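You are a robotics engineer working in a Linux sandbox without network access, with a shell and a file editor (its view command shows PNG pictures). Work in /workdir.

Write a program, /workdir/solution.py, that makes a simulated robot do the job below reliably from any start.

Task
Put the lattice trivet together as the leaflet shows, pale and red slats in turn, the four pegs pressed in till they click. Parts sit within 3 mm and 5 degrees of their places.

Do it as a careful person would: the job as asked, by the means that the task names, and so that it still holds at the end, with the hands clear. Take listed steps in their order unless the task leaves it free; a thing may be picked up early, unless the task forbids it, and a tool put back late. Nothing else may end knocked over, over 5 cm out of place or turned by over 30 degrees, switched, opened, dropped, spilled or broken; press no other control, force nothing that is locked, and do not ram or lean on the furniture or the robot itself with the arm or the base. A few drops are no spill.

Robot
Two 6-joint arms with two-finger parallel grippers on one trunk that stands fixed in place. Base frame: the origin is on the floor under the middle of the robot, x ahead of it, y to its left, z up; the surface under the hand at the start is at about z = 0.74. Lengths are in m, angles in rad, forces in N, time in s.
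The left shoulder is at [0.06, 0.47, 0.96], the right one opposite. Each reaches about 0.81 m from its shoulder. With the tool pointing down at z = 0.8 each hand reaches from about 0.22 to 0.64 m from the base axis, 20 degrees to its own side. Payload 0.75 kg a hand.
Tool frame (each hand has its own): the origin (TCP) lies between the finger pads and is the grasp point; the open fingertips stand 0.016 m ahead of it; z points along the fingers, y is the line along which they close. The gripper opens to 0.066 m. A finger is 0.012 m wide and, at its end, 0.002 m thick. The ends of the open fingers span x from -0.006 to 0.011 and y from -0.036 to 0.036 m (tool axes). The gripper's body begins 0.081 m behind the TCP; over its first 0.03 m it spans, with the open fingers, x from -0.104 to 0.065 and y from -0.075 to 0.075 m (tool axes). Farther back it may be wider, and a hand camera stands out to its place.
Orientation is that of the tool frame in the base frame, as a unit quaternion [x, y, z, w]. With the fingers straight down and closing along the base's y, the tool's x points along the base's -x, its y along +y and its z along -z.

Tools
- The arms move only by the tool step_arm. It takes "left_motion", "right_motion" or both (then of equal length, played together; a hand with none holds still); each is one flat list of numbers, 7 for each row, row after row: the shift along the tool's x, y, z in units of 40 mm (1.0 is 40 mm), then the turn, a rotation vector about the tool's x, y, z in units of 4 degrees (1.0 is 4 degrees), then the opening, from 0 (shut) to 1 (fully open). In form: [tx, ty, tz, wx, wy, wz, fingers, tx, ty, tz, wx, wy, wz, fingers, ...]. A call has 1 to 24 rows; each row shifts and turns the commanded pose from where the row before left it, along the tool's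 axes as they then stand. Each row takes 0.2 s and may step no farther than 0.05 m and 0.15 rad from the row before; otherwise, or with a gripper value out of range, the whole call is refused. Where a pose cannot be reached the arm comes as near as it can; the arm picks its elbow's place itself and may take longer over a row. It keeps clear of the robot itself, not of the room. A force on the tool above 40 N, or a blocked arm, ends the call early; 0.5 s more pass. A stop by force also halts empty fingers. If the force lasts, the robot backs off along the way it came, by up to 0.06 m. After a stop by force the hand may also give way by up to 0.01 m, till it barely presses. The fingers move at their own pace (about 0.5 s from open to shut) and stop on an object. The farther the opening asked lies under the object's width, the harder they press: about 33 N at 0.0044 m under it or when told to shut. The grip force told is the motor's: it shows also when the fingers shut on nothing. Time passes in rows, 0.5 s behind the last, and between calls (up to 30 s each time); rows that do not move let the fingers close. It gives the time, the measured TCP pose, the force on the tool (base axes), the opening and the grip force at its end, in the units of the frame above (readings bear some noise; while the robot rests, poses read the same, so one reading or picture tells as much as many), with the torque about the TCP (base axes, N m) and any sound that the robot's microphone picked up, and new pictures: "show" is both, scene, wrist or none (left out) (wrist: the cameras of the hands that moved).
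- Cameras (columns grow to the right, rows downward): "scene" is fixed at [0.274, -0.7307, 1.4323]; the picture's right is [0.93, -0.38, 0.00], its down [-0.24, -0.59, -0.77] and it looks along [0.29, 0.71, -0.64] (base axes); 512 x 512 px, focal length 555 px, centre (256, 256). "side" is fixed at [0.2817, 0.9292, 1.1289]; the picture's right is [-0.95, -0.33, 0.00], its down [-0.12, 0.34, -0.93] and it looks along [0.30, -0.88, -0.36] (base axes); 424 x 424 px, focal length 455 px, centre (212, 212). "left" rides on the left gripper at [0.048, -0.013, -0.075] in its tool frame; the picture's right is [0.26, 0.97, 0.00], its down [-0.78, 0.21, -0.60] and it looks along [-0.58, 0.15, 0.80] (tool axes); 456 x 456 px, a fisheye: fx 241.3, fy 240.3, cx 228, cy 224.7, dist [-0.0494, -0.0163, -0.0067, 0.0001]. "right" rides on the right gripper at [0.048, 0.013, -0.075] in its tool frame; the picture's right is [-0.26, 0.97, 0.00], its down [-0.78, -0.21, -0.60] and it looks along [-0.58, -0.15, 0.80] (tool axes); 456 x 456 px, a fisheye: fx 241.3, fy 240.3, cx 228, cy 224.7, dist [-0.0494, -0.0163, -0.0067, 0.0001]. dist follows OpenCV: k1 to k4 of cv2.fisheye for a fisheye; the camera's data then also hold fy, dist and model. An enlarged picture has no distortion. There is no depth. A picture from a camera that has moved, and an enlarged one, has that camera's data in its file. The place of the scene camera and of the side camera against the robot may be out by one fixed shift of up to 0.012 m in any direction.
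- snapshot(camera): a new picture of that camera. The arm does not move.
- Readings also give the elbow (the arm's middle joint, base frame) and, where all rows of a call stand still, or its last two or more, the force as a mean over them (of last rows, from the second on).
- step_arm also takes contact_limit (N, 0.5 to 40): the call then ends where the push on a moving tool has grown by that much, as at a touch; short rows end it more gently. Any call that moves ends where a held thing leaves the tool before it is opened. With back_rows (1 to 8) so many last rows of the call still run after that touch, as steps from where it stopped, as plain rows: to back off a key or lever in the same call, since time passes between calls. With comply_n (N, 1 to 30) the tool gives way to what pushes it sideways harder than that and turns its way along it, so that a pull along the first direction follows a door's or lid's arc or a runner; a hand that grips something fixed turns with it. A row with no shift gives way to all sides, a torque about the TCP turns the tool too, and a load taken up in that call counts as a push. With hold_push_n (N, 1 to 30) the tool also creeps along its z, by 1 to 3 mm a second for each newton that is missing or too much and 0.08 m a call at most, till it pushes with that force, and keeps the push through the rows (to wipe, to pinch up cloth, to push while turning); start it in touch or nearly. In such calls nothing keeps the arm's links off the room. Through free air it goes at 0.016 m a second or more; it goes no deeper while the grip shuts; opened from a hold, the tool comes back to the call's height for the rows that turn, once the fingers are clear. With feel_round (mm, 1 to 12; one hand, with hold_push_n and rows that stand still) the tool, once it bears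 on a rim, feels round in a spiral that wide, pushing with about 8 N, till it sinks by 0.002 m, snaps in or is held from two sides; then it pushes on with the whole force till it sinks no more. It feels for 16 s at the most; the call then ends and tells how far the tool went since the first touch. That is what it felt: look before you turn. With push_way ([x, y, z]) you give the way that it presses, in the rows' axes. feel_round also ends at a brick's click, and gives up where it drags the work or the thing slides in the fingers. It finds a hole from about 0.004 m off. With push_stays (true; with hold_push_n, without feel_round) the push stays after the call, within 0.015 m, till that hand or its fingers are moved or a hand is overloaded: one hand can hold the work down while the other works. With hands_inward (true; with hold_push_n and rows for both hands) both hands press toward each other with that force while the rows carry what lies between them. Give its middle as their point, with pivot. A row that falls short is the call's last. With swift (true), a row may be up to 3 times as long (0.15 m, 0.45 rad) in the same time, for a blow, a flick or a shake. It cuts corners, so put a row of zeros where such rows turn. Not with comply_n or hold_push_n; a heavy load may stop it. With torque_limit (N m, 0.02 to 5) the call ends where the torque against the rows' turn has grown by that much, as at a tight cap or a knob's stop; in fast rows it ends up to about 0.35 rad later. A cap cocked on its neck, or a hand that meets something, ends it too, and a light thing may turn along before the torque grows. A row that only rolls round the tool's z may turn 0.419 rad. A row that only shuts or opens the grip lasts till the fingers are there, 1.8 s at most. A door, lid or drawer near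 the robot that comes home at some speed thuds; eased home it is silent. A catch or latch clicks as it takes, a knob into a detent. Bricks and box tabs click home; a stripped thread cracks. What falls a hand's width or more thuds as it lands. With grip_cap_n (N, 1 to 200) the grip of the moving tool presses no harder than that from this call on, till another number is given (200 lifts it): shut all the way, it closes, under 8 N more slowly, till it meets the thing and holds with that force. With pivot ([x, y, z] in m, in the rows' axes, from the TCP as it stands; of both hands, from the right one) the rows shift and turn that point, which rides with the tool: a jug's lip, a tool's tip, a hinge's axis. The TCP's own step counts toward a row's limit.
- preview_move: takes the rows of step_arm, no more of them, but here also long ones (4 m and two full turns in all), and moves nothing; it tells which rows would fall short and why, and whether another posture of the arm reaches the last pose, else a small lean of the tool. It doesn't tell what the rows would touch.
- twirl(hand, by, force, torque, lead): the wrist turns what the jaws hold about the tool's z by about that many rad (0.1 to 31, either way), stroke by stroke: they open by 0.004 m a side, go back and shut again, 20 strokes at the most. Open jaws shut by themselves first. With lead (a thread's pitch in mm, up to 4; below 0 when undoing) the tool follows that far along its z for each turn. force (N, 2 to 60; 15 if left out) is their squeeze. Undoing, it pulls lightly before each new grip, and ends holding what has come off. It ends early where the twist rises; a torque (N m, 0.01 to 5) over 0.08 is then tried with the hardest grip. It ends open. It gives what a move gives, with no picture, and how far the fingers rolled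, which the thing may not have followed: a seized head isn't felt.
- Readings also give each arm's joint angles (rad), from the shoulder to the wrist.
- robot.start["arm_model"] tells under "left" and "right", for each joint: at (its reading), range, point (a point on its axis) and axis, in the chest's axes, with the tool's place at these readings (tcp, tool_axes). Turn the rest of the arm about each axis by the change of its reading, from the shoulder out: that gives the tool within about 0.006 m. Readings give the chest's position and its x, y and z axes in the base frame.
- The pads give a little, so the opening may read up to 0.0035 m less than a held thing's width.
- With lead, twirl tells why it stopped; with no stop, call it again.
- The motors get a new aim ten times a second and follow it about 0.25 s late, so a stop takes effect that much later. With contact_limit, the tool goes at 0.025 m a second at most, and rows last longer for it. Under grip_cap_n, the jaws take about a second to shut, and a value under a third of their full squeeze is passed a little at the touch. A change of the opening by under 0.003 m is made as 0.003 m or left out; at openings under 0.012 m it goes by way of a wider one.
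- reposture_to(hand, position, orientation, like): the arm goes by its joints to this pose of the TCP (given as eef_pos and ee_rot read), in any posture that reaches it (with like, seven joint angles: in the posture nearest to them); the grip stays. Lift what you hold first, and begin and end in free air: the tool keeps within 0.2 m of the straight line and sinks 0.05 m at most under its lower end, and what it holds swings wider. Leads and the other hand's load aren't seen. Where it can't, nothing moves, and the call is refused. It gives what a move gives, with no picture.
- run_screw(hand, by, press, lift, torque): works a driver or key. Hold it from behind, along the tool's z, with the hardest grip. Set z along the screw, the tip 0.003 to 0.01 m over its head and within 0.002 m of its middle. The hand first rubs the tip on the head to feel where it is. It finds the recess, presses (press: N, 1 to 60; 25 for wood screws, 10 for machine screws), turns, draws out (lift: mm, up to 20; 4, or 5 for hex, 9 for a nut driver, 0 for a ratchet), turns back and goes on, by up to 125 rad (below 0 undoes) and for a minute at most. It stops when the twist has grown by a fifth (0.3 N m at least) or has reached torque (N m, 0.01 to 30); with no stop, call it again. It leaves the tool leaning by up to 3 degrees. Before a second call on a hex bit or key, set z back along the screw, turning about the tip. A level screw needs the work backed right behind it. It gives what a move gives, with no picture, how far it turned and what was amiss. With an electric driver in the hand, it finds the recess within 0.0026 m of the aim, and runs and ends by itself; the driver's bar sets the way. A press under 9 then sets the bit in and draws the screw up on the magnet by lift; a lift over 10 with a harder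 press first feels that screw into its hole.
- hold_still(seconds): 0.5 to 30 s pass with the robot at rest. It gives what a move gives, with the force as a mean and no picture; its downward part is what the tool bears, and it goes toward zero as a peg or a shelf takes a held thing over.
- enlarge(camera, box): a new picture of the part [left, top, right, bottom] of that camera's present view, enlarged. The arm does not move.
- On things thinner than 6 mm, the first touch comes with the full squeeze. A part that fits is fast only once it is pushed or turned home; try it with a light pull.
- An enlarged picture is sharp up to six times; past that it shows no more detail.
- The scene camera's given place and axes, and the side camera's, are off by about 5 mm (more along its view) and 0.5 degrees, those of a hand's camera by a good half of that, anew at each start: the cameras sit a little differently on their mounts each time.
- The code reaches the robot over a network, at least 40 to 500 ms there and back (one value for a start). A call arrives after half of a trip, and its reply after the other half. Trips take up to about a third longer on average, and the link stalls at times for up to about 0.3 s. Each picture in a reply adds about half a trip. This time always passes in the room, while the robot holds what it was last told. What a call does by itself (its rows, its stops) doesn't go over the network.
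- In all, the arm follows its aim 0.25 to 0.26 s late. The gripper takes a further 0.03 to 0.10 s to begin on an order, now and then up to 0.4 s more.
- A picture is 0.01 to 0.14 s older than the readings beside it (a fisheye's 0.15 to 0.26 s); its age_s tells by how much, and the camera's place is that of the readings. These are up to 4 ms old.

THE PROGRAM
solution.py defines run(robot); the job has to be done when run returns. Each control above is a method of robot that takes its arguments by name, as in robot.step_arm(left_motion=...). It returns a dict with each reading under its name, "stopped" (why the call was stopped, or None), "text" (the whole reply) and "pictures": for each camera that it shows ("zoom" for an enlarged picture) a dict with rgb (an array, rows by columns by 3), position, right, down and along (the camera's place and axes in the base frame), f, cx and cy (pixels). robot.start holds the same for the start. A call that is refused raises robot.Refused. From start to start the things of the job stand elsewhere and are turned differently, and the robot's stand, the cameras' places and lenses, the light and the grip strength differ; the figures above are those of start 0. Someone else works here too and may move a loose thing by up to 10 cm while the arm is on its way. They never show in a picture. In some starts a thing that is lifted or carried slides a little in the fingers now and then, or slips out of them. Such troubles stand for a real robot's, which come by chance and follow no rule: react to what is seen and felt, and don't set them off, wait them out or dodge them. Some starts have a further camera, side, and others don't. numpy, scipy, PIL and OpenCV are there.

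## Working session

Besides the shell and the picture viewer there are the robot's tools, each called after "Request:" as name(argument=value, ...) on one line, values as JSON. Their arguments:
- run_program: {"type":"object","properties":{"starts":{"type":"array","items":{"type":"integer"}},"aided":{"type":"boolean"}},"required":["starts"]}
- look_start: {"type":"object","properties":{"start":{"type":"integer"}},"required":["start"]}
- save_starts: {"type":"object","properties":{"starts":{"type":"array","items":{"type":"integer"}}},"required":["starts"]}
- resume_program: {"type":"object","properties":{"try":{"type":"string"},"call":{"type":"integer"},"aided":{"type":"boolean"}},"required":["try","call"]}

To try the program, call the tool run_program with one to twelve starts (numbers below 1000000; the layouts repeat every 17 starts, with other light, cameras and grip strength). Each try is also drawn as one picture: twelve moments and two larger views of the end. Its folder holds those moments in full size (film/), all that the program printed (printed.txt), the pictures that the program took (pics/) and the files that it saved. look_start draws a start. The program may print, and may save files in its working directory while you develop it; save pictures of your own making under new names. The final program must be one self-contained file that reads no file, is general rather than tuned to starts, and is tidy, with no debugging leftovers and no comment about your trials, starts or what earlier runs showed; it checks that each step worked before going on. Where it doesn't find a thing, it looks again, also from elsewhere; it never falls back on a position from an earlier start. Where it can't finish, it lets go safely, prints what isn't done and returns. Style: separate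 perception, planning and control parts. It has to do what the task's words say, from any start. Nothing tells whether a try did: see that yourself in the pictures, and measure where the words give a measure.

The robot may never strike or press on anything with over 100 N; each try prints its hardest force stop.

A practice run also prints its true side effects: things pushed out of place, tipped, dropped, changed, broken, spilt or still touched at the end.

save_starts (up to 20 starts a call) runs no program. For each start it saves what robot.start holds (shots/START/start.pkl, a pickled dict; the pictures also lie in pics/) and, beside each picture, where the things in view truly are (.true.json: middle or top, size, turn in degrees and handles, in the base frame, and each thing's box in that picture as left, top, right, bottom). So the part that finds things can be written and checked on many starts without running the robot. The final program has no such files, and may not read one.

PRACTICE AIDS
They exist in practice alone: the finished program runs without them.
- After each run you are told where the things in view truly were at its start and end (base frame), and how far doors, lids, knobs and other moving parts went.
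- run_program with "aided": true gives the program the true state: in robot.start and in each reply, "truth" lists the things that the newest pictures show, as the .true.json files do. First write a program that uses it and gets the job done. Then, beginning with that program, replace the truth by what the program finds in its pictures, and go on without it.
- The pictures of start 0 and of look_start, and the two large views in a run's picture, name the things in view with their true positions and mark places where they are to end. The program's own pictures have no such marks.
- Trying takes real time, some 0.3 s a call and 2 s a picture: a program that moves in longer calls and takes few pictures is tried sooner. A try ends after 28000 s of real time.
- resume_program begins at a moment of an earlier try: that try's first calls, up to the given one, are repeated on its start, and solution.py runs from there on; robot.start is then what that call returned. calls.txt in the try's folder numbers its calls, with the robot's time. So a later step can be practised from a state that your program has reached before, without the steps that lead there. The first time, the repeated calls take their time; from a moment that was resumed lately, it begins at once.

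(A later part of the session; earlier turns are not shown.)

```bash
cd /workdir; cat src/p2x_find.py src/p3_calib.py
```

```text
# =============================================================================
# Perception: what else stands on the table
# =============================================================================

BOARD = block("board", 0.33, 0.24, BOARD_THICKNESS)
HOLDER = block("peg holder", 0.220, 0.026, 0.028, (-0.09, -0.03, 0.03, 0.09))
HOLDER_OFFSET = 0.098
LEAFLET = Shape("leaflet", "grey", [[[0, -0.22, 0], [0.12, 0.22, 0.30]]])
LEAFLET_LEAN = 27 * DEG


def disc(diameter):
    return cv2.getStructuringElement(cv2.MORPH_ELLIPSE, (int(diameter / MAP_CELL) | 1,) * 2)


def blobs(mask, narrowest):
    """The outlines, in cells, of those patches of a mask that are this wide."""
    mask = cv2.morphologyEx(np.uint8(mask), cv2.MORPH_OPEN, disc(narrowest))
    return cv2.findContours(mask, cv2.RETR_EXTERNAL, cv2.CHAIN_APPROX_NONE)[0]


def footprints(things, margin=0.0):
    """The cells of the map that things cover, or come this near to."""
    mask = np.zeros(MAP_SHAPE, np.uint8)
    for thing in things:
        cells = (thing.points[:, 1::-1] - MAP_CORNER[::-1]) / MAP_CELL
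        cv2.fillConvexPoly(mask, cv2.convexHull(np.round(cells).astype(np.int32)), 1)
    return cv2.dilate(mask, disc(2 * margin)) > 0


def best_views(pictures, points, count=3):
    """The pictures that show points most fully and from nearest by."""
    merits = [picture.shows(points).mean() ** 2 / norm(picture.pose[:3, 3] - points.mean(0)) ** 2 for picture in pictures]
    return [pictures[i] for i in np.argsort(merits)[::-1][:count] if merits[i] > 0.2 * max(merits)]


def find_table(colours, holds):
    """The cells of the map that belong to the table."""
    bare = (np.ptp(colours, axis=2) < 0.16) & (colours.mean(2) > -0.8) & (holds > 0)
    outline = cv2.convexHull(max(blobs(bare, 0.02), key=cv2.contourArea))
    return cv2.fillConvexPoly(np.zeros(MAP_SHAPE, np.uint8), outline, 1) > 0


def find_cloths(colours, holds):
    """Wide patches of strong colour, as low heaps."""
    vivid = np.uint8((colours[..., 0] - colours[..., 1:].min(2) > 0.28) & (holds > 0))
    cloths = []
    for outline in blobs(cv2.morphologyEx(vivid, cv2.MORPH_CLOSE, disc(0.03)), 0.036):
        if cv2.contourArea(outline) * MAP_CELL ** 2 > 0.006:
            spots = MAP_CORNER + outline[:, 0, ::-1] * MAP_CELL
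            strips = np.array_split(spots[np.argsort(spots[:, 0])], 6)
            boxes = [[[*strip.min(0) + [0, 0.01], 0], [*strip.max(0) - [0, 0.01], 0.03]] for strip in strips]
            cloths.append(Thing(Shape("cloth", "cloth", boxes), shift(TABLE * Z)))
    return cloths


def find_leaflet(colours, holds, boards):
    """The leaflet beyond the boards, from the white band along its foot."""
    middle = np.mean([board.position for board in boards], 0)
    beyond = (map_points(TABLE)[..., 0] > middle[0] + 0.13) & (np.abs(map_points(TABLE)[..., 1] - middle[1]) < 0.235)
    cue, yaws = np.clip(cue_of(colours, "grey"), 0, 0.25), np.arange(84, 97, 2) * DEG
    return [Thing(LEAFLET, flat_pose(x, y, TABLE, yaw - np.pi / 2) @ shift(-0.02 * X) @ spin(Y, LEAFLET_LEAN))
            for x, y, yaw in find_outline(cue, holds * beyond, [(0, 0.21, 0.015)], 0.02, yaws, 0.0, 1, 0.1)]


def find_boards(colours, holds):
    cue, yaws = np.clip(cue_of(colours, "wood"), -0.03, 0.12), np.arange(-12, 12.5) * DEG
    return [Thing(BOARD, flat_pose(x, y, TABLE, yaw))
            for x, y, yaw in find_outline(cue, holds, [(0, *BOARD.size[:2] / 2)], 0.008, yaws, 0.02, 2, 0.2)]


def find_holder(pictures, boards):
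    """The peg holder along the outer side of one of the boards, which is set true by it."""
    x, y, yaw = combinations(np.arange(-16, 17) * 0.002, np.arange(-4, 5) * 0.002, np.arange(-2, 3) * 0.015)
    fits = []
    for board in boards:
        place = shift([0, np.sign(board.position[1]) * HOLDER_OFFSET, BOARD_THICKNESS])
        guess = Thing(HOLDER, board.pose @ place)
        views, spread = best_views(pictures, guess.points), (1e-4, 1e-4, 0.02, 0.003, 0.003, 1e-5)
        fits += [(fit_edges(views, Thing(HOLDER, start), 2, spread, by_material=False), board, place)
                 for start in likely_poses(views[0], guess, guess.pose @ flat_pose(x, y, 0, yaw), 3)]
    holder, board, place = max(fits, key=lambda fit: fit[0].match)
    board.pose = holder.pose @ inverse(place)
    return holder


def find_fixtures(pictures):
    """The table's cells, and what stands on it apart from the trivet's parts."""
    colours, holds = from_above(pictures, TABLE + 0.008)
    boards = find_boards(colours, holds)
    if len(boards) < 2:
        raise Trouble("the boards with the parts are not in sight")
    beside = holds * (ground(map_points(TABLE), boards) == TABLE)
    others = [find_holder(pictures, boards)] + find_leaflet(colours, holds, boards) + find_cloths(colours, beside)
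    return find_table(colours, holds), boards + others


# =============================================================================
# Perception: the loose parts
# =============================================================================

PEG_LYING = 79 * DEG

# The least and the greatest redness, yellowness and brightness of each part against the table.
TINTS = {RUNNER: [(-0.2, -0.4, -3), (0.27, 0.3, -0.25)], END_BAR: [(-0.3, -0.5, -1), (0.25, 0.0, 0.7)],
         PALE_SLAT: [(-0.4, -0.18, -0.2), (0.04, 0.16, 2)], RED_SLAT: [(0.28, -0.4, -3), (2, 0.4, 0.2)],
         PEG: [(-0.2, 0.2, -3), (0.4, 2, 2)]}


def colours_at(picture, points):
    return sample(picture.log, picture.pixels(points))[picture.shows(points)]


def table_colour(pictures, frame):
    """The log colour that a camera gives the lit table around the frame."""
    ring = apply(frame.pose, box_points([[-0.17, -0.11, -0.025], [0.17, 0.11, -0.025]], 0.01))
    ring = ring[box_distance(apply(inverse(frame.pose), ring), FRAME.bounds) > 0.015]
    colours = np.vstack([colours_at(picture, ring) for picture in pictures])
    return np.median(colours[colours[:, 1] >= np.median(colours[:, 1])], 0)


def has_its_colour(pictures, part):
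    core = apply(part.pose, np.outer(np.linspace(-0.4, 0.4, 9) * part.shape.size[0], X))
    colours = np.vstack([colours_at(picture, core) - picture.arm.table_colour for picture in pictures])
    red, green, blue = np.median(colours, 0) if len(colours) else np.zeros(3)
    tint = np.array([red - green, green - blue, (red + green + blue) / 3])
    return box_distance(tint, np.array(TINTS[part.shape])) < 0


def laid_down(shape, where, face, supports):
    """How a bar comes to rest at a level place when it is rolled by so many quarter turns."""
    along = np.linspace(-0.49, 0.49, 24) * shape.size[0]
    height, width = shape.size[2 - face % 2], shape.size[1 + face % 2]
    heights = ground(apply(where, along[:, None, None] * X + np.outer([-0.2, 0.2], width * Y)), supports).max(1)
    near, far = combinations(np.arange(12), np.arange(12, 24))
    slopes = (heights[far] - heights[near]) / (along[far] - along[near])
    middles = heights[near] - slopes * along[near]
    best = np.argmax(middles - 1e-5 * np.abs(slopes))
    return (flat_pose(*where[:2, 3], middles[best], yaw_of(where)) @ spin(Y, -np.arctan(slopes[best]))
            @ shift(height / 2 * Z) @ spin(X, face * np.pi / 2))


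def peg_laid_down(spot, heading, supports):
    """How a peg lies with its head at a spot and its shaft pointing back from a heading."""
    where = flat_pose(*spot[:2], 0, heading)
    head, tip = ground(apply(where, np.outer([-0.003, -0.029], X)), supports)
    tilt = PEG_LYING + np.clip((tip - head) / 0.027, -0.6, 0.6)
    return shift((head + 0.009 * np.sin(tilt) + PEG.HEAD / 2 * np.abs(np.cos(tilt))) * Z) @ where @ spin(Y, tilt)


def fit_loose(pictures, guess, around):
    """Fits a part whose rest is only roughly known."""
    tilt, yaw = (0.1, 0.2) if guess.shape is PEG else (0.03, 0.06)
    part = fit_edges(pictures, guess, 5, (tilt, tilt, yaw, 0.006, 0.006, 0.003), around)
    part.score *= has_its_colour(pictures, part)
    return part


def find_pegs(pictures, cue, holds, supports, around, count):
    cue, guesses = np.clip(cue, 0, 0.8), []
    lying, upright = [(0, 0.006, 0.009), (-0.018, 0.012, 0.004)], [(0, 0.008, 0.008)]
    for x, y, yaw in find_outline(cue, holds, lying, 0.006, np.arange(24) * 15 * DEG, 0.12, count + 3, 0.012):
        guesses.append(peg_laid_down((x, y), yaw, supports))
    for x, y, _ in find_outline(cue, holds, upright, 0.006, [0], 0.12, count + 3, 0.012):
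        height = ground(np.array([[x, y, 0]]), supports)[0]
        guesses += [flat_pose(x, y, height + PEG.HEAD / 2, 0) @ spin(Y, np.pi * (height < TABLE + 0.03))]
    return [fit_loose(best_views(pictures, guess.points), guess, around) for guess in (Thing(PEG, where) for where in guesses)]


def find_bars(shape, pictures, cue, holds, supports, around, count):
    half_sizes = (shape.size[0] / 2, 0.013 if shape is END_BAR else 0.008)
    yaws = np.linspace(0, np.pi, int(300 * half_sizes[0]), endpoint=False)
    along, across, twist = combinations(np.arange(-8, 9) * 0.002, np.arange(-5, 6) * 0.002, np.arange(-3, 4) * 0.003)
    slips = flat_pose(along, across, 0, twist / half_sizes[0])
    found = []
    for x, y, yaw in find_outline(np.clip(cue, -0.15, 0.4), holds, [(0, *half_sizes)], 0.012, yaws, 0.03, count + 3, 0.016):
        fits = []
        for face in range(2 if shape is END_BAR else 4):
            level = flat_pose(x, y, 0, yaw)
            guess = Thing(shape, laid_down(shape, level, face, supports))
            views = best_views(pictures, guess.points)
            fits += [fit_loose(views, Thing(shape, start), around) for start in
                     likely_poses(views[0], guess, level @ slips @ inverse(level) @ guess.pose, 2, around)]
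        found += sorted(fits, key=merit)[-1:]
    return found


def merit(part):
    return part.score * part.match


def overlaps(part, other):
    """Whether two finds take up much the same room."""
    inside = box_distance(apply(inverse(other.pose), part.points), other.shape.bounds) < 0.003
    return inside.mean() > 0.3


def find_parts(pictures, scene, shapes, region=True):
    """The parts of these shapes that are missing from the scene, as far as they show in a region of the map."""
    around, points = scene.things(), map_points(TABLE)
    clutter = [thing for thing in around if thing.shape is LEAFLET or thing.shape.material == "cloth"]
    supports = [thing for thing in around if thing not in clutter + scene.loose]
    boards = np.float32(ground(points, [thing for thing in supports if thing.shape is BOARD]))
    heights = np.maximum(ground(points, supports), cv2.blur(cv2.dilate(boards, disc(0.06)), (25, 25)))
    colours, holds = from_above(pictures, heights + 0.010)
    holds *= ~footprints(clutter, 0.012) & scene.table & region
    found = []
    for shape in shapes:
        count = scene.missing(shape)
        cue, free = cue_of(colours, shape.material), holds * ~footprints(scene.loose + found, 0.003)
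        finder = find_pegs if shape is PEG else functools.partial(find_bars, shape)
        parts = finder(pictures, cue, free, supports, around + found, count) if count else []
        for part in sorted(parts, key=merit, reverse=True):
            apart = not any(overlaps(part, other) for other in found + scene.parts())
            if count and apart and merit(part) > (0.27 if shape is PEG else 0.42):
                found.append(part)
                count -= 1
    return found


# =============================================================================
# Perception: calibrating the arms
# =============================================================================

def locate_camera(arm, pictures):
    """The camera's pose in the tool frame, from the open fingertips in its pictures."""
    blend = Picture(arm, dict(pictures[0].data, rgb=np.median([picture.rgb for picture in pictures], 0)))
    blend.usable[:] = 1
    camera = arm.mount[:3, 3]
    guess = Thing(Fingertips(arm.gap, camera), arm.tool @ shift(camera))
    tips = fit_edges([blend], guess, 9, (0.004,) * 6)
    return shift(camera) @ inverse(tips.pose) @ blend.pose if tips.score > 0.6 else arm.mount


class Sighting:
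    """The frame as one picture showed it, while it stood at its stay'th place."""

    JOINT_DOUBT = 0.001

    def __init__(self, picture, frame, stay):
        self.arm, self.joints, self.stay = picture.arm, picture.joints, stay
        self.in_camera = inverse(picture.pose) @ frame.pose
        tools = self.arm.kinematics.tool(self.joints + self.JOINT_DOUBT * np.eye(6))
        swings = twist_of(inverse(frame.pose) @ tools @ self.arm.mount @ self.in_camera)
        covariance = 2 * np.linalg.inv(frame.information + np.eye(6)) + swings.T @ swings + 2e-8 * np.eye(6)
        self.weight = np.linalg.cholesky(np.linalg.inv(covariance)).T

    @property
    def pose(self):
        return self.arm.kinematics.tool(self.joints) @ self.arm.mount @ self.in_camera


def solve_calibration(arms, sightings, stays):
    """The arms' corrected kinematics, the frame's last place, and how far each sighting can be trusted."""
    doubt = np.array([15, 8, 8, 50, 30, 30, 4, 5, 4, 4, 2, 1.5, 4, 4, 4, 1, 1, 1.5]) * 1e-3
    stay_of = np.unique(stays, return_inverse=True)[1]
    arm_of = np.array([arms.index(sighting.arm) for sighting in sightings])
    joints, in_camera, weights = [np.array([getattr(sighting, name) for sighting in sightings])
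                                  for name in ("joints", "in_camera", "weight")]

    def unpack(values):
        models = [Kinematics(arm.side, part * doubt) for arm, part in zip(arms, values[:36].reshape(2, 18))]
        x, y, yaw = values[36:].reshape(-1, 3).T
        return models, flat_pose(x, y, TABLE + FRAME_HEIGHT, yaw)

    def misfits(values):
        models, places = unpack(values)
        cameras = np.zeros((len(sightings), 4, 4))
        for i, arm in enumerate(arms):
            cameras[arm_of == i] = models[i].tool(joints[arm_of == i]) @ arm.mount
        return (weights @ twist_of(inverse(places[stay_of]) @ cameras @ in_camera)[..., None])[..., 0]

    def residuals(values, trust):
        return np.r_[(misfits(values) * trust[:, None]).ravel(), values[:36]]

    lasts = {stay: sighting.pose for stay, sighting in zip(stay_of, sightings)}
    values = np.r_[np.zeros(36), np.ravel([[*where[:2, 3], yaw_of(where)] for where in lasts.values()])]
    trust = np.ones(len(sightings))
    for limit in (30, 10, 5, 4):
        values = least_squares(residuals, values, args=(trust,), loss="soft_l1", f_scale=2, x_scale="jac",
                               max_nfev=8).x
        trust = 1 / (1 + (norm(misfits(values)) / limit) ** 4)
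    models, places = unpack(values)
    return models, places[-1], 1 / (1 + (norm(misfits(values)) / 7) ** 4)


def calibrate(arms, sightings):
    """Corrects the arms' kinematics, allowing for one unseen move of the frame; gives its place and the trust."""
    stays = np.array([sighting.stay for sighting in sightings])
    solution = solve_calibration(arms, sightings, stays)
    if (solution[2][stays == stays[-1]] < 0.5).sum() > 1:
        splits = [stays + (np.arange(len(stays)) >= at) for at in np.flatnonzero(stays == stays[-1])[1:]]
        other, split = max(((solve_calibration(arms, sightings, split), split) for split in splits),
                           key=lambda option: option[0][2].sum())
        if other[2].sum() > solution[2].sum() + 1.3:
            solution = other
            for sighting, stay in zip(sightings, split):
                sighting.stay = stay
    for arm, model in zip(arms, solution[0]):
        arm.kinematics = model
    return solution[1:]
```

```bash
cd /workdir; cat src/p4_plan.py
```

```text
# =============================================================================
# Planning: clearance, routes and views
# =============================================================================

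EASY_STRETCH, FULL_STRETCH = 0.555, 0.594
DOWN = spin(Y, np.pi)


@functools.lru_cache(None)
def hand_at(millimetres):
    return Hand(millimetres * MM)


def hand_for(gap):
    return hand_at(round(gap / MM))


def clearance(points, things, margins=0.0, enough=0.02, floor=TABLE):
    """How far each set of points stays from the table and the things, up to enough."""
    flat = points.reshape(-1, 3)
    gaps = flat[:, 2] - floor
    extents = [thing.extent + np.array([[-1], [1]]) * (enough + np.max(margins)) for thing in things]
    low = np.flatnonzero(flat[:, 2] < max((extent[1, 2] for extent in extents), default=0))
    x, y, z = np.ascontiguousarray(flat[low].T)
    for thing, ((x0, y0, _), (x1, y1, z1)) in zip(things, extents):
        near = low[(z < z1) & (x > x0) & (x < x1) & (y > y0) & (y < y1)]
        local = apply(inverse(thing.pose), flat[near])
        for box in thing.shape.boxes if len(near) else ():
            gaps[near] = np.minimum(gaps[near], box_distance(local, box))
    return np.minimum((gaps.reshape(points.shape[:-1]) - margins).min(-1), enough)


def hand_clearance(tools, gap, things, **options):
    hand = hand_for(gap)
    return clearance(apply(tools, hand.points), things, hand.margins, **options)


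def strain(arm, tools):
    """How hard it is for the arm to take up tool poses; infinite where it can't."""
    costs = np.full(tools.shape[:-2], np.inf)
    able = arm.kinematics.reaches(tools, FULL_STRETCH)
    joints = arm.kinematics.joints(tools[able])
    room = np.minimum(joints - JOINT_LOW, JOINT_HIGH - joints).min(-1)
    stretch = (arm.kinematics.stretch(tools[able]) - EASY_STRETCH) / (FULL_STRETCH - EASY_STRETCH)
    costs[able] = 2 * np.maximum(stretch, 0) ** 2 + 4 * np.maximum(0.25 - room, 0) + 0.1 * np.abs(joints[:, 3])
    return costs


def plan_route(arm, goal, things):
    """Joint postures that lead to a goal with the hand and its load clear of the things."""
    start, best = arm.joints, (-np.inf, None)
    for lift in (0, 0.1, 0.2, 0.35, 0.5):
        raised = np.array([0, -lift, 0, 0, 0, 0])
        path = np.array([start, start + raised, goal + raised, goal])
        tools = arm.kinematics.tool(np.vstack([np.linspace(a, b, n) for a, b, n in zip(path, path[1:], (5, 40, 5))]))
        room = hand_clearance(tools, arm.gap, things)
        if arm.load:
            room = np.minimum(room, clearance(apply(tools @ arm.load.pose, arm.load.shape.points), things))
        spare = (room - min(0.018, room[0] - MM, room[-1] - MM)).min()
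        best = max(best, (spare, path[1:] if lift else path[-1:]), key=lambda option: option[0])
        if spare >= 0:
            break
    if best[0] < -0.01:
        raise Trouble("no free way for the arm")
    return best[1]


def plan_view(arm, points, things, distance, side=Z):
    """Joints from which the hand camera sees the points, as nearly as it can from one side."""
    centre = points.mean(0)
    yaw, lean, heading, aim = combinations(np.arange(18) * 20, (0, 15, 30, 45), np.arange(8) * 45, (5, 20, 35))
    turns = spin(Z, heading * DEG) @ spin(Y, lean * DEG) @ spin(Z, yaw * DEG) @ DOWN
    tools = shift(centre) @ turns @ shift(-arm.mount[:3, 3] - distance * turn(np.outer(-aim * DEG, Y)) @ Z)
    costs = strain(arm, tools)
    tools, costs = tools[costs < 2], costs[costs < 2]
    cameras, joints = tools @ arm.mount, arm.kinematics.joints(tools)
    free = arm.lens.open_pixels(arm.mount, FULL_OPENING, 6).astype(np.uint8)
    if len(tools):
        hidden = 1 - sample(free, arm.lens.project(apply(inverse(cameras), points)), cv2.INTER_NEAREST).mean(1)
        askew = np.arccos(np.clip(unit(cameras[:, :3, 3] - centre) @ side, -1, 1))
        costs = 0.3 * costs + 4 * hidden + askew + 0.03 * np.abs(joints - arm.joints).sum(1)
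    for batch in np.array_split(np.argsort(costs), 10):
        clear = batch[hand_clearance(tools[batch], FULL_OPENING, things) >= 0.02]
        if len(clear):
            return joints[clear[0]]
    return None


def view_side(bearing, slant):
    """The direction from what is looked at to the camera."""
    return turn(bearing * Z) @ turn(slant * Y) @ Z


def square(middle, half):
    return middle + half * box_points([[-1, -1, 0], [1, 1, 0]], 0.5)


def rest_posture(arm):
    sign = arm.kinematics.sign
    return arm.kinematics.joints(flat_pose(0.34, -sign * 0.54, 1.0, -sign * 0.25) @ DOWN)


# =============================================================================
# Planning: grasps
# =============================================================================

class Grasps:
    """Tool poses in a shape's frame, the widths between the pads, and how poor each grasp is."""

    def __init__(self, poses, widths, costs):
        self.poses, self.widths, self.costs = poses, np.broadcast_to(widths, costs.shape), costs


def pinch(lean, behind):
    """The tool pointing down at a lean, with the origin this far behind its fingertips."""
    return spin(Y, lean) @ DOWN @ shift(np.multiply.outer(behind, Z) - FINGERTIP)


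def pinch_top(offset, top, depth, lean):
    """The tool leaning along x, with its lowest corner this deep under the top."""
    height = top - depth + 0.006 * np.cos(lean) + FINGERTIP_HALF_WIDTH * np.abs(np.sin(lean))
    return flat_pose(offset, 0, height, 0) @ pinch(lean, 0.006)


@functools.lru_cache(None)
def grasps_of(shape):
    if shape is PEG:
        lean, behind, on_shaft = combinations(np.arange(-180, 180, 6) * DEG, np.array([3, 5, 7]) * MM, (0, 1))
        poses = flat_pose(0, 0, -0.020 * on_shaft, 0) @ pinch(lean, behind)
        sound = (on_shaft == 0) | (np.abs(lean) > 55 * DEG)
        costs = 150 * (0.007 - behind) + 0.3 * on_shaft
        return Grasps(poses[sound], np.where(on_shaft, 0.008, 0.018)[sound], costs[sound])
    face, lean, offset = combinations(np.arange(2 if shape is END_BAR else 4), np.arange(-48, 49, 6) * DEG, shape.teeth)
    height, width = shape.size[2 - face % 2], shape.size[1 + face % 2]
    poses = spin(X, face * np.pi / 2) @ pinch_top(offset, height / 2, np.minimum(height - 0.0025, 0.013), lean)
    return Grasps(poses, width, 1.2 * lean ** 2 + 5 * (offset / shape.size[0]) ** 2)


def grasp_costs(arm, tools, widths, things, play):
    """The cost of tool poses at which the fingers stand this far open on each side."""
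    costs = np.where(tools[..., 2, 2] < -0.45, strain(arm, tools), np.inf)
    for width in np.unique(widths):
        able = np.isfinite(costs) & (widths == width)
        room = hand_clearance(tools[able], width + 2 * play, things, enough=0.005)
        costs[able] += np.where(room > 0.001, 100 * (0.005 - room), np.inf)
    return costs


# =============================================================================
# Planning: from where a part lies to its place
# =============================================================================

PICK_PLAY, RELEASE_PLAY, HANDOVER_PLAY = 0.003, 0.002, 0.006
HANDOVER_COST, SET_DOWN_COST = 2.5, 9.0
MEETING_SPOT = np.array([0.36, 0, 0.89])


def release_place(scene, step):
    """Where the hand lets go of a step's part: pegs are pressed the last of their way."""
    shape, place = STEPS[step]
    return scene.frame.pose @ shift(0.009 * Z * (shape is PEG)) @ place


def fitting_options(arm, scene, steps, poses, widths):
    """For each step and way round: the part's pose, and the cost of each grasp there."""
    places = np.array([release_place(scene, step) @ STEPS[step][0].symmetries for step in steps])
    return places, grasp_costs(arm, places[:, :, None] @ poses, widths, scene.things(), RELEASE_PLAY)


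def fitting_costs(arms, scene, steps):
    """For each arm, the cost of fitting the part of one of these steps with each grasp."""
    grasps = grasps_of(STEPS[steps[0]][0])
    return {arm: fitting_options(arm, scene, steps, grasps.poses, grasps.widths)[1].min((0, 1)) for arm in arms}


def plan_fitting(arm, scene, steps):
    """The cost, the step and the pose for the part in the hand."""
    places, costs = fitting_options(arm, scene, steps, inverse(arm.load.pose)[None], arm.gap)
    best = np.unravel_index(np.argmin(costs), costs.shape)[:2]
    return costs.min(), steps[best[0]], places[best]


# How a part is worked into its seat: its pitch, and stages of offsets in mm along it, across it and up.
SLAT_ENTRY = (0, [[(0, 0, 20), (0, 0, 17), (1, 1, 15), (-1, -1, 13), (1, -1, 11), (-1, 1, 9)],
                  [(1, 1, 7), (-1, -1, 5), (1, -1, 3.5), (0, 0, 2)]])
ENTRIES = {
    RUNNER: (2.2 * DEG, [[(2.5, 0, 29), (2.5, 0, 25), (2.5, 1.5, 23.5), (2.5, -1.5, 21.5), (2.5, 0, 20), (-3, 0, 18),
                          (-3, 0, 15)], [(-3, 1.5, 13.5), (-3, -1.5, 11.5), (-1, 0, 10)]]),
    PALE_SLAT: SLAT_ENTRY,
    RED_SLAT: SLAT_ENTRY,
    END_BAR: (0, [[(0, 0, 4), (0, 0, 2)]]),
    PEG: (0, [[(0, 0, 20), (0, 0, 16), (1, 0, 15), (0, 1, 14), (-1, 0, 13), (0, -1, 12), (0, 0, 10)],
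              [(0, 0, 5), (1, 0, 3.5), (0, 1, 2.5), (-1, 0, 1.5), (0, -1, 0.5), (0, 0, 0)]]),
}


def plan_entry(arm, place, upright, sway):
    """Stages of tool poses that work the load into a place; upright is that place with its z up."""
    pitch, stages = ENTRIES[arm.load.shape]
    basis = upright @ spin(Z, np.pi * ((inverse(upright) @ shift(arm.kinematics.shoulder))[0, 3] > 0))
    tool = spin(Y, -pitch) @ inverse(basis) @ place @ inverse(arm.load.pose)
    return [basis @ shift(np.multiply(stage, [sway, sway, 1]) * MM) @ tool for stage in stages + [[(0, 0, 0)]]]


def plan_press(arms, scene, step):
    """The arm, and the pose in the frame's frame, in which its shut fingertips lie on a seated peg."""
    heading, lean, roll = combinations(np.arange(24) * 15 * DEG, np.arange(0, 56, 5) * DEG, np.arange(12) * 30 * DEG)
    top = STEPS[step][1] @ shift(PEG.bounds[1, 2] * Z)
    presses = top @ spin(Z, heading) @ spin(Y, lean) @ DOWN @ spin(Z, roll) @ shift(-FINGERTIP)
    tips = apply(presses, finger_corners(0, FINGERTIP[2:]).reshape(-1, 3))
    presses = shift(np.outer(top[2, 3] - tips[..., 2].min(1), Z)) @ presses
    things = [thing for thing in scene.things() if norm(thing.position - (scene.frame.pose @ top)[:3, 3]) > 0.02]
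    options = []
    for arm in arms:
        tools = scene.frame.pose @ presses
        costs = strain(arm, tools) + 2 * lean ** 2 + 0.02 * np.abs(arm.kinematics.joints(tools) - arm.joints).sum(1)
        best = np.argsort(costs)[:600]
        clear = np.minimum(*[hand_clearance(shift(rise * Z) @ tools[best], gap, things)
                             for rise, gap in ((0, 0), (0.04, FULL_OPENING))]) > 0.004
        options += [(costs[i], arm, presses[i]) for i in best[clear][:1] if np.isfinite(costs[i])]
    if not options:
        raise Trouble("no way to press the peg")
    return min(options, key=lambda option: option[0])[1:]


def meeting_tools(arm):
    """Poses in which an arm can hold a part out to the other one."""
    heading, lean, roll = combinations(np.arange(-60, 61, 20), np.arange(15, 91, 15), np.arange(18) * 20)
    turns = spin(Z, (heading + 90 * arm.kinematics.sign) * DEG) @ spin(Y, -lean * DEG) @ DOWN @ spin(Z, roll * DEG)
    tools = np.vstack([shift(MEETING_SPOT + rise * Z) @ turns for rise in (-0.03, 0.04)])
    costs = strain(arm, tools) + 3 * (tools[:, 2, 3] - MEETING_SPOT[2])
    return tools[costs < 0.6], costs[costs < 0.6]


def plan_handover(giver, taker, load, width, scene, onward, twice=True):
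    """The cost from here on, the giver's pose, and the taker's grasp and its width."""
    shape, grasps = load.shape, grasps_of(load.shape)
    takes = (shape.symmetries[::1 + (shape is PEG), None] @ grasps.poses).reshape(-1, 4, 4)
    kinds = np.arange(len(takes)) % len(grasps.poses)
    later = np.minimum(onward[taker], onward[giver].min() + HANDOVER_COST if twice else np.inf)
    costs = (grasps.costs + later)[kinds]
    costs[(load.pose @ takes)[:, 2, 2] > 0.3] = np.inf
    for gap in np.unique(grasps.widths):
        able = np.isfinite(costs) & (grasps.widths[kinds] == gap)
        room = hand_clearance(load.pose @ takes[able], gap + 2 * HANDOVER_PLAY, [Thing(hand_for(width + 0.01), pose())],
                              enough=0.012, floor=-np.inf)
        costs[able] += np.where(room > 0.003, 60 * (0.012 - room), np.inf)
    best = np.argsort(costs)[:min(150, np.isfinite(costs).sum())]
    gives, efforts = meeting_tools(giver)
    things = scene.things()
    clear = np.minimum(hand_clearance(gives, width, things), clearance(apply(gives @ load.pose, shape.points), things))
    gives, efforts = gives[clear > 0.018], efforts[clear > 0.018]
    tools = (gives @ load.pose)[:, None] @ takes[best]
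    facing = taker.kinematics.sign * tools[..., 1, 2] > 0.25
    totals = np.where(facing, costs[best] + efforts[:, None], np.inf)
    totals[facing] += np.maximum(strain(taker, tools[facing]), strain(taker, tools[facing] @ shift(-0.06 * Z)))
    for _ in range(min(8, totals.size)):
        give, take = np.unravel_index(np.argmin(totals), totals.shape)
        cost, kind = totals[give, take], kinds[best[take]]
        if not np.isfinite(cost):
            break
        if hand_clearance(tools[give, take][None], FULL_OPENING, things)[0] < 0.015:
            totals[give, take] = np.inf
            continue
        if later[kind] < onward[taker][kind]:
            held = Thing(shape, inverse(takes[best[take]]))
            cost += plan_handover(taker, giver, held, grasps.widths[kind], scene, onward, False)[0] - later[kind]
        if np.isfinite(cost):
            return cost + HANDOVER_COST, gives[give], takes[best[take]], grasps.widths[kind]
        totals[:, kinds[best] == kind] = np.inf
    return np.inf, None, None, None


class Pick:
    """An arm's grasp of a part. The part squares up to the hold as the fingers shut from their span."""

    def __init__(self, arm, part, kind, approach, span, cost):
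        grasps = grasps_of(part.shape)
        self.arm, self.part, self.kind, self.approach, self.span, self.cost = arm, part, kind, approach, span, cost
        self.load, self.width = Thing(part.shape, inverse(grasps.poses[kind])), grasps.widths[kind]

    @property
    def tool(self):
        return self.part.pose @ self.approach


def picks_of(arm, part, things):
    """The best way to take a part with each of its grasps; askew ones are for parts far away."""
    shape, grasps = part.shape, grasps_of(part.shape)
    slants = [(roll, 0) for roll in ((0,) if shape is PEG else (0, -8, 8, -16, 16, -24, 24))]
    if norm((part.position - arm.kinematics.shoulder)[:2]) > EASY_STRETCH:
        slants += [(0, skew) for skew in (-14, 14, -28, 28, -40, 40)]
    picks = {}
    for roll, skew in np.array(slants) * DEG:
        squared = part.pose @ spin(X, roll) @ shape.symmetries[:, None] @ grasps.poses
        pads = shift((squared @ shift(FINGERTIP - 0.005 * Z))[..., :3, 3])
        swing = pads @ spin(Z, skew) @ inverse(pads)
        tools = swing @ squared
        spans = np.minimum(grasps.widths / np.cos(skew) + 0.025 * np.abs(np.tan(skew)), FULL_OPENING - 2 * PICK_PLAY)
        costs = grasp_costs(arm, tools, spans, things, PICK_PLAY) + grasps.costs
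        costs += 12 * abs(roll) + 4 * abs(skew) + 4 * tools[..., 2, 1] ** 2
        able = np.isfinite(costs)
        if skew and able.any():
            swept = apply(swing[able] @ part.pose, shape.points)
            costs[able] += 2 * (clearance(swept, [thing for thing in things if thing.shape is not BOARD], floor=0) < 0.002)
        for kind in np.flatnonzero(able.any(0)):
            way = np.argmin(costs[:, kind])
            if kind not in picks or costs[way, kind] < picks[kind].cost:
                picks[kind] = Pick(arm, part, kind, inverse(part.pose) @ tools[way, kind], spans[kind], costs[way, kind])
    return list(picks.values())


def plan_pick(arms, scene, steps, failed):
    """The pick that leads best to one of these steps: directly, by the other hand, or by setting down."""
    shape, onward = STEPS[steps[0]][0], fitting_costs(arms, scene, steps)
    picks = [pick for arm in arms for part in scene.loose if part.shape is shape
             for pick in picks_of(arm, part, scene.things(without=part))]
    if not picks:
        raise Trouble(f"no {shape.name} can be gripped")
    for pick, tool in itertools.product(picks, failed):
        miss = twist_of(inverse(tool) @ pick.tool)
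        pick.cost += 2 * (norm(miss[3:]) < 0.02 and norm(miss[:3]) < 0.3)
    totals = {pick: pick.cost + min(onward[pick.arm][pick.kind], SET_DOWN_COST) for pick in picks}
    tried = set()
    for pick in sorted(picks, key=lambda pick: pick.cost):
        hold = inverse(pick.load.pose)
        family = (pick.arm, pick.width, tuple(np.round(hold[:3, 2] * 1.5)), round(hold[0, 3] / 0.03))
        if pick.cost + HANDOVER_COST + 0.3 < min(totals.values()) and family not in tried and len(tried) < 8:
            tried.add(family)
            taker = arms[pick.arm is arms[0]]
            later = plan_handover(pick.arm, taker, pick.load, pick.width, scene, onward)[0]
            totals[pick] = min(totals[pick], pick.cost + later)
    return min(totals, key=totals.get)


def plan_set_down(arm, scene):
    """A tool pose that lays the load on a free and level spot in easy reach."""
    shape, sign = arm.load.shape, arm.kinematics.sign
    rests = spin(Y, PEG_LYING) @ shape.symmetries if shape is PEG else spin(X, np.arange(4) * np.pi / 2)
    tool = min(rests @ inverse(arm.load.pose), key=lambda tool: tool[2, 2] + abs(tool[2, 1]))
    if tool[2, 2] > -0.6 or abs(tool[2, 1]) > 0.3:
        tool = DOWN @ shift(-arm.load.position)
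    points = apply(tool @ arm.load.pose, shape.points)
    x, y, yaw = combinations(np.arange(0.24, 0.61, 0.02), -sign * np.arange(0, 0.5, 0.02), np.arange(24) * 15 * DEG)
    under = apply(flat_pose(x, y, 0, yaw), box_points([points.min(0) * [1, 1, 0], points.max(0) * [1, 1, 0]], 0.02))
    room = room_at(room_map(scene.table, [thing for thing in scene.things() if thing.shape is not BOARD]), as_complex(under))
    heights = ground(under, scene.fixtures)
    free = (room.min(1) > 0.012) & (np.ptp(heights, axis=1) < MM)
    lowest = min(points[:, 2].min() - 0.0015, hand_clearance(tool[None], arm.gap + 0.008, [], floor=0)[0] - 0.0015)
    tools = flat_pose(x, y, heights[:, 0] - lowest, yaw)[free] @ tool
    away = as_complex(tools[:, :3, 3] - arm.kinematics.shoulder)
    costs = grasp_costs(arm, tools, arm.gap, scene.things(), 0) + 15 * np.maximum(0.07 - room[free].min(1), 0)
    costs += 3 * np.abs(np.abs(away) - 0.42) + 0.5 * np.abs(np.sin(yaw[free] - np.angle(away)))
    if not np.isfinite(costs).any():
        raise Trouble(f"no room to set the {shape.name} down")
    return tools[np.argmin(costs)]


# =============================================================================
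# Planning: dragging the frame into both arms' reach
# =============================================================================
# Places on the table are complex numbers here, headings complex numbers of length one.

STROKE_STEP, STROKE_COST = 0.012, 0.6
FRICTION_RADIUS = 0.13
WALL_GRIPS = np.array([complex(x, y) for x in np.linspace(-0.1, 0.1, 7) for y in (-0.080, 0.080)])


def as_complex(points):
    return points[..., 0] + 1j * points[..., 1]


def lean_strain(arm, spots, axes, leans):
    """A quick guess of the cost to work at spots with the hand leaning along axes."""
    home = as_complex(arm.kinematics.shoulder) - spots
    along = np.abs(home if axes is None else (home * axes.conj()).real)
    costs = []
    for lean in np.array(leans) * DEG:
        back, drop = HAND * np.sin(lean), HAND * (1 - np.cos(lean))
        stretch = np.sqrt(np.abs(home) ** 2 - 2 * back * along + back ** 2 + drop ** 2)
        over = np.maximum(stretch - EASY_STRETCH, 0) / (FULL_STRETCH - EASY_STRETCH)
        costs.append(2 * over * np.minimum(over, 1) + 1.2 * lean ** 2)
    return np.min(costs, 0)


def awkwardness(arms, spots, headings, steps):
    """How hard these steps are with the frame at these spots and headings."""
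    total = 0
    for shape, place in steps:
        axes, leans = (None, (0, 25, 42)) if shape is PEG else (headings * as_complex(place[:3, 0]), (6, 20, 34))
        costs = [lean_strain(arm, spots + headings * as_complex(place[:3, 3]), axes, leans) for arm in arms]
        by_hand = {"runner": (0, 1.5), "end bar": (0, 0), "peg": (0, 0)}.get(shape.name, (1.5, 0))
        total = total + np.minimum(costs[0] + by_hand[0], costs[1] + by_hand[1])
    return total


def room_map(table, things):
    """How far each cell of the map lies from the things and the table's edge."""
    return cv2.distanceTransform(np.uint8(table & ~footprints(things)), cv2.DIST_L2, 5) * MAP_CELL


def room_at(room, spots):
    cells = (spots - complex(*MAP_CORNER)) / MAP_CELL + (0.5 + 0.5j)
    return room[np.clip(cells.real.astype(int), 0, MAP_SHAPE[0] - 1), np.clip(cells.imag.astype(int), 0, MAP_SHAPE[1] - 1)]


def strokes_from(arms, spot, heading, room):
    """Every straight pull at the frame's wall that is free: its grip, its way and its effort."""
    outline = np.unique(as_complex(box_points(FRAME.bounds, 0.02)))
    outline = outline[(np.abs(outline.real) > 0.144) | (np.abs(outline.imag) > 0.084)]
    least = min(0.008, room_at(room, spot + heading * outline).min())
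    grips, pulls = combinations(WALL_GRIPS, STROKE_STEP * np.exp(1j * np.arange(24) * 15 * DEG))
    headings = np.full((len(grips), 1), heading)
    for _ in range(16):
        swing = ((headings[:, -1] * grips).conj() * pulls).imag / (FRICTION_RADIUS ** 2 + np.abs(grips) ** 2)
        headings = np.c_[headings, headings[:, -1] * np.exp(1j * swing)]
    hands = (spot + heading * grips)[:, None] + np.outer(pulls, np.arange(17))
    spots = hands - headings * grips[:, None]
    efforts = np.min([np.maximum.accumulate(lean_strain(arm, hands, headings, (0, 15, 30)), 1) for arm in arms], 0)
    gaps = room_at(room, spots[..., None] + headings[..., None] * outline).min(-1)
    free = np.logical_and.accumulate((gaps >= least) & (efforts < 1.6), 1)
    stroke, length = np.nonzero(free[:, 2:])
    length += 2
    efforts = 0.3 * efforts[stroke, length] + 40 * np.maximum(0.02 - gaps[stroke, length], 0) ** 1.2
    ways = [(grips[i], spots[i, :n + 1], headings[i, :n + 1]) for i, n in zip(stroke, length)]
    return ways, spots[stroke, length], headings[stroke, length], efforts


def plan_drags(arms, place, steps, room):
    """Series of up to three strokes with what they cost, best first; one is to leave the frame be."""
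    spot, heading = as_complex(place[:3, 3]), as_complex(place[:3, 0])
    plans = [(awkwardness(arms, np.array([spot]), np.array([heading]), steps)[0], [])]
    beam = [(0, [], spot, heading)]
    for _ in range(3):
        grown = {}
        for spent, strokes, spot, heading in beam:
            ways, spots, headings, efforts = strokes_from(arms, spot, heading, room)
            costs = spent + STROKE_COST + efforts + awkwardness(arms, spots, headings, steps)
            for i in np.argsort(costs)[:400]:
                cell = (np.round(spots[i] / 0.02), round(np.angle(headings[i] ** 2) / (16 * DEG)))
                if costs[i] < grown.get(cell, [np.inf])[0]:
                    grown[cell] = (costs[i], spent + STROKE_COST + efforts[i], strokes + [ways[i]], spots[i], headings[i])
        best = sorted(grown.values(), key=lambda entry: entry[0])[:24]
        plans += [(entry[0], entry[2]) for entry in best]
        beam = [entry[1:] for entry in best]
    return sorted(plans, key=lambda plan: plan[0])


def stroke_places(stroke):
    _, spots, headings = stroke
    return flat_pose(spots.real, spots.imag, TABLE + FRAME_HEIGHT, np.angle(headings))


def plan_stroke(arms, stroke, scene):
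    """The arm and its tool poses for a stroke, or None."""
    places, grip = stroke_places(stroke), stroke[0]
    flips, leans = combinations((0, np.pi), np.arange(-36, 37, 6) * DEG)
    grasps = flat_pose(grip.real, grip.imag, 0, flips) @ pinch_top(0, 0, 0.015, leans)
    tools = places @ grasps[:, None]
    options = []
    for arm in arms:
        costs = grasp_costs(arm, tools, 0.010, scene.things(without=scene.frame, fitted=False), 0.003).max(1)
        costs += grasp_costs(arm, tools[:, 0], 0.010, scene.things(), 0.003) + leans ** 2
        costs[np.ptp(arm.kinematics.joints(tools), axis=1).max(1) > 2.5] = np.inf
        options.append((costs.min(), arm, tools[np.argmin(costs)]))
    cost, arm, tools = min(options, key=lambda option: option[0])
    return (arm, tools) if np.isfinite(cost) else None
```

```bash
cd /workdir; cat src/p5_arm.py src/p7_job.py
```

```text
# =============================================================================
# Control: one arm
# =============================================================================

FAST, SLOW = 0.04, 0.002
EMPTY_GAP = 0.004


class Link:
    """The robot, and the readings that it gave last."""

    def __init__(self, robot):
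        self.robot, self.reply = robot, robot.start

    def call(self, control, **arguments):
        try:
            self.reply = {**self.reply, **getattr(self.robot, control)(**arguments)}
        except self.robot.Refused as refusal:
            raise Trouble(f"{control} was refused: {refusal}") from None
        return self.reply


class Arm:
    """Moves one arm to true poses, making up for its joints' offsets, sag and friction."""

    FRICTION = np.array([2.4, 5.8, 6.3, 2.2, 2.9, 2.8]) * 1e-3
    SLACK = np.array([0.5, 1.5, 1.5, 1.5, 2.0, 1.5]) * 1e-3
    COMPLIANCE = np.array([3.2, 3.2, 3.2, 15, 15, 15]) * 1e-3
    ROW_SHIFT, ROW_TURN, MOST_ROWS = 0.04, 4 * DEG, 24

    def __init__(self, link, side):
        self.link, self.side = link, side
        self.nominal = self.kinematics = Kinematics(side)
        self.lens = Lens(link.reply["pictures"][side])
        self.mount = inverse(self.read_tool) @ camera_pose(link.reply["pictures"][side])
        self.command = self.joints
        self.ways, self.trim = np.zeros((2, 6))
        self.opening = 1.0
        self.load = self.table_colour = None

    def reading(self, name):
        return np.array(self.link.reply[f"{self.side}_{name}"])

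    @property
    def read_tool(self):
        return pose(Rotation.from_quat(self.reading("ee_rot")).as_matrix(), self.reading("eef_pos"))

    @property
    def joints(self):
        return self.nominal.joints(self.read_tool)

    @property
    def tool(self):
        return self.kinematics.tool(self.joints)

    @property
    def gap(self):
        return float(self.reading("finger_gap"))

    @property
    def force(self):
        return self.reading("wrist_force")

    @property
    def held(self):
        """The load in the base frame."""
        return Thing(self.load.shape, self.tool @ self.load.pose)

    def picture(self, calibrated=True):
        return Picture(self, self.link.call("snapshot", camera=self.side)["pictures"][self.side], calibrated)

    def close_up(self, points):
        """An enlarged picture of these points."""
        pixels = self.lens.project(apply(inverse(self.tool @ self.mount), points))
        size = int(np.clip(np.ptp(pixels, axis=0).max() + 40, 130, self.lens.size))
        corner = np.clip((pixels.min(0) + pixels.max(0) - size) / 2, 0, self.lens.size - size).astype(int)
        reply = self.link.call("enlarge", camera=self.side, box=np.r_[corner, corner + size].tolist())
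        return Picture(self, reply["pictures"]["zoom"])

    def check_hold(self):
        if self.load and self.gap < EMPTY_GAP:
            raise Trouble(f"the {self.load.shape.name} has left the {self.side} hand")

    def lead(self, joints):
        """How far the command has to be ahead of joints that move in their present ways."""
        load = self.kinematics.shoulder_load(joints)
        sag = np.array([0, 0.002 + 0.0032 * load, 0.0055, 0, 0, 0])
        return self.ways * (self.FRICTION + [0, 0.002 * load, 0, 0, 0, 0]) - sag + self.trim

    def reposture(self, command):
        """Goes by the joints to a posture in free air; this also makes the command known."""
        goal = self.nominal.tool(command)
        self.link.call("reposture_to", hand=self.side, position=goal[:3, 3].tolist(),
                       orientation=Rotation.from_matrix(goal[:3, :3]).as_quat().tolist(),
                       like=np.insert(command, 2, 0).tolist())
        self.command, self.trim = command, np.zeros(6)
        self.check_hold()

    def lose_track(self):
        """Takes the command to lie where the arm has come to rest."""
        self.ways, self.trim = np.zeros((2, 6))
        self.command = self.joints + self.lead(self.joints)

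    def send(self, commands, still=1, **options):
        """Plays joint commands as rows; tells whether they ran to their end."""
        poses = self.nominal.tool(np.array([self.command] + list(commands) + list(commands[-1:]) * still))
        steps = twist_of(inverse(poses[:-1]) @ poses[1:])
        rows = np.c_[steps[:, 3:] / self.ROW_SHIFT, steps[:, :3] / self.ROW_TURN, np.full(len(steps), self.opening)]
        self.command = commands[-1]
        for batch in np.array_split(rows, -(-len(rows) // self.MOST_ROWS)):
            if self.link.call("step_arm", **{self.side + "_motion": batch.ravel().tolist()}, **options)["stopped"]:
                self.lose_track()
                self.check_hold()
                return False
        self.check_hold()
        return True

    def rows_between(self, start, end, pace):
        """Joint commands from start to end that move the tool by at most pace each."""
        tools = self.nominal.tool(np.linspace(start, end, 9))
        steps = twist_of(inverse(tools[:-1]) @ tools[1:])
        count = 8 * max(norm(steps[:, 3:]).max() / pace, norm(steps[:, :3]).max() / min(0.135, 6 * pace))
        return list(np.linspace(start, end, int(count) + 2)[1:])

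    def follow(self, path, pace=FAST, **options):
        """Moves through true joint postures."""
        joints, commands = self.joints, [self.command]
        for goal in path:
            moving = np.abs(goal - joints) > np.where((goal - joints) * self.ways > 0, 0, self.SLACK)
            self.ways = np.where(moving, np.sign(goal - joints), self.ways)
            commands += self.rows_between(commands[-1], joints + self.lead(joints), max(pace, 2 * SLOW))[:-1]
            joints = np.where(moving, goal, joints)
            commands += self.rows_between(commands[-1], joints + self.lead(joints), pace)
        return self.send(commands[1:], **options)

    def line(self, goal, pace=FAST / 2, **options):
        """Moves the tool straight to a pose."""
        step = twist_of(inverse(self.tool) @ goal)
        count = int(max(norm(step[3:]) / 0.015, norm(step[:3]) / 0.1)) + 1
        tools = between(self.tool, goal, np.arange(1, count + 1) / count)
        return self.follow(self.kinematics.joints(tools), pace, **options)

    def ease(self, goal, **options):
        """Moves slowly through free air to a pose, and learns from how far it misses."""
        done = self.line(goal, SLOW, **options)
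        self.trim += 0.6 * done * np.clip(self.kinematics.joints(goal) - self.joints, -0.02, 0.02)
        return done

    def bear_down(self, tool, force):
        """Presses straight down with a force, keeping the hand plumb over a tool pose."""
        goal = self.kinematics.joints(shift((self.tool - tool)[2, 3] * Z) @ tool)
        levers = (self.kinematics.tool(goal + MM * np.eye(6)) - self.kinematics.tool(goal))[:, 2, 3] / MM
        self.ways = np.where(np.abs(levers) > 0.03, -np.sign(levers), self.ways)
        self.trim += 0.6 * (goal - self.joints)
        command = goal + self.lead(goal) - force * self.COMPLIANCE * levers
        return self.send(self.rows_between(self.command, command, SLOW), still=2)

    def grip(self, gap, **options):
        """Opens or shuts the fingers towards a gap."""
        self.opening = float(np.clip(gap / FULL_OPENING, 0, 1))
        self.send([self.command], **options)


# =============================================================================
# The job
# =============================================================================

class Job:
    """Works through the leaflet, and sorts out what goes wrong on the way."""

    def __init__(self, robot):
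        self.worker = Worker(robot)
        self.scene, self.arms = self.worker.scene, self.worker.arms
        self.pressed, self.failed_picks, self.doubt = set(), [], None

    def open_steps(self, steps=range(len(STEPS))):
        return [step for step in steps
                if step not in self.scene.fitted or (STEPS[step][0] is PEG and step not in self.pressed)]

    def get_ready(self):
        for arm in self.arms:
            arm.reposture(rest_posture(arm))
        self.worker.locate_frame()
        self.worker.calibrate(views=5)
        self.worker.survey()
        for _ in range(2):
            if any(map(self.scene.missing, KINDS)):
                self.worker.survey()

    def bring_frame_near(self):
        """Drags the frame to where the arms can do the open steps best."""
        scene, stay = self.scene, self.worker.stay
        for _ in range(5):
            room = room_map(scene.table, scene.fixtures + scene.loose)
            plans = plan_drags(self.arms, scene.frame.pose, [STEPS[step] for step in self.open_steps()], room)
            strokes = (plan_stroke(self.arms, strokes[0], scene) if strokes else () for _, strokes in plans)
            stroke = next(stroke for stroke in strokes if stroke is not None)
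            note('drags', plans[0][0], len(plans[0][1]), bool(stroke))
            if not stroke:
                break
            self.worker.drag(*stroke)
        if self.worker.stay > stay and not scene.fitted:
            self.worker.calibrate(views=3)

    def choose_pick(self, steps):
        """The best pick for these steps, of a part that is known well enough."""
        scene, shape = self.scene, STEPS[steps[0]][0]
        for _ in range(8):
            if not any(part.shape is shape for part in scene.loose):
                self.worker.survey([shape])
            pick = plan_pick(self.arms, scene, steps, self.failed_picks)
            if shape is not PEG or pick.part.inspected:
                return pick
            self.worker.search(pick.part.position, 0.045, shape)
        raise Trouble(f"no {shape.name} can be made out")

    def fit_one(self, steps):
        """Takes a part to the place of one of these steps."""
        worker, pick = self.worker, self.choose_pick(steps)
        arm, self.doubt = pick.arm, pick.part.position
        note('PICK', pick.part.shape.name, arm.side, pick.part.position * 1000, pick.cost, pick.width, pick.span, np.arccos(-pick.tool[2, 2].clip(-1, 1)) / DEG)
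        self.failed_picks.append(pick.tool)
        worker.pick(pick)
        for _ in range(3):
            if not np.isfinite(plan_fitting(arm, self.scene, steps)[0]):
                arm = worker.hand_over(arm, steps)
        step = worker.fit(arm, steps)
        self.failed_picks.pop()
        self.doubt = (self.scene.frame.pose @ STEPS[step][1])[:3, 3]
        if STEPS[step][0] is not PEG and not worker.check_seat(step, []):
            raise Trouble(f"the {STEPS[step][0].name} does not lie in its place")
        self.doubt = None

    def press_home(self, step):
        if self.worker.press(step) and self.worker.check_seat(step, []):
            self.pressed.add(step)

    def free_hands(self):
        """Sets down what the hands hold; notes where a part may lie that is no longer known."""
        for arm in self.arms:
            if arm.load and arm.gap < EMPTY_GAP:
                self.doubt, arm.load = arm.held.position, None
            if arm.load:
                self.doubt = self.worker.set_down(arm)
            if arm.opening < 1:
                self.worker.let_go(arm, arm.gap)

    def recover(self, shape):
        """Gets the hands free and the scene right again after a trouble."""
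        self.free_hands()
        if self.doubt is not None:
            spot, self.doubt = self.doubt, None
            self.worker.search(spot, 0.05, shape)
            if self.scene.missing(shape):
                self.worker.search(spot, 0.14, shape)

    def complete(self, group):
        """Does a group of like steps."""
        shape, troubled = STEPS[group[0]][0], group[0] == 0
        for _ in range(6 * len(group)):
            steps = self.open_steps(group)
            if not steps:
                return
            try:
                if troubled:
                    self.recover(shape)
                    self.bring_frame_near()
                troubled = False
                checkpoint(self, steps)
                standing = [step for step in steps if step in self.scene.fitted]
                if standing:
                    self.press_home(standing[0])
                else:
                    self.fit_one(steps)
            except Trouble as trouble:
                note('TROUBLE', trouble)
                print(f"Trying again: {trouble}.")
                troubled = True
        if self.open_steps(group):
            raise Trouble(f"too many tries with the {shape.name}s")

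    def finish(self):
        self.free_hands()
        for arm in self.arms:
            self.worker.rest(arm)


def run(robot):
    job = Job(robot)
    try:
        job.get_ready()
        for group in GROUPS:
            job.complete(group)
    except Trouble as trouble:
        print(f"Stopped: {trouble}.")
    try:
        job.finish()
    except Trouble as trouble:
        print(f"The arms could not be put to rest: {trouble}.")
    left = [STEPS[step][0].name for step in job.open_steps()]
    print("Not done: " + ", ".join(left) + "." if left else "The trivet is put together.")
```

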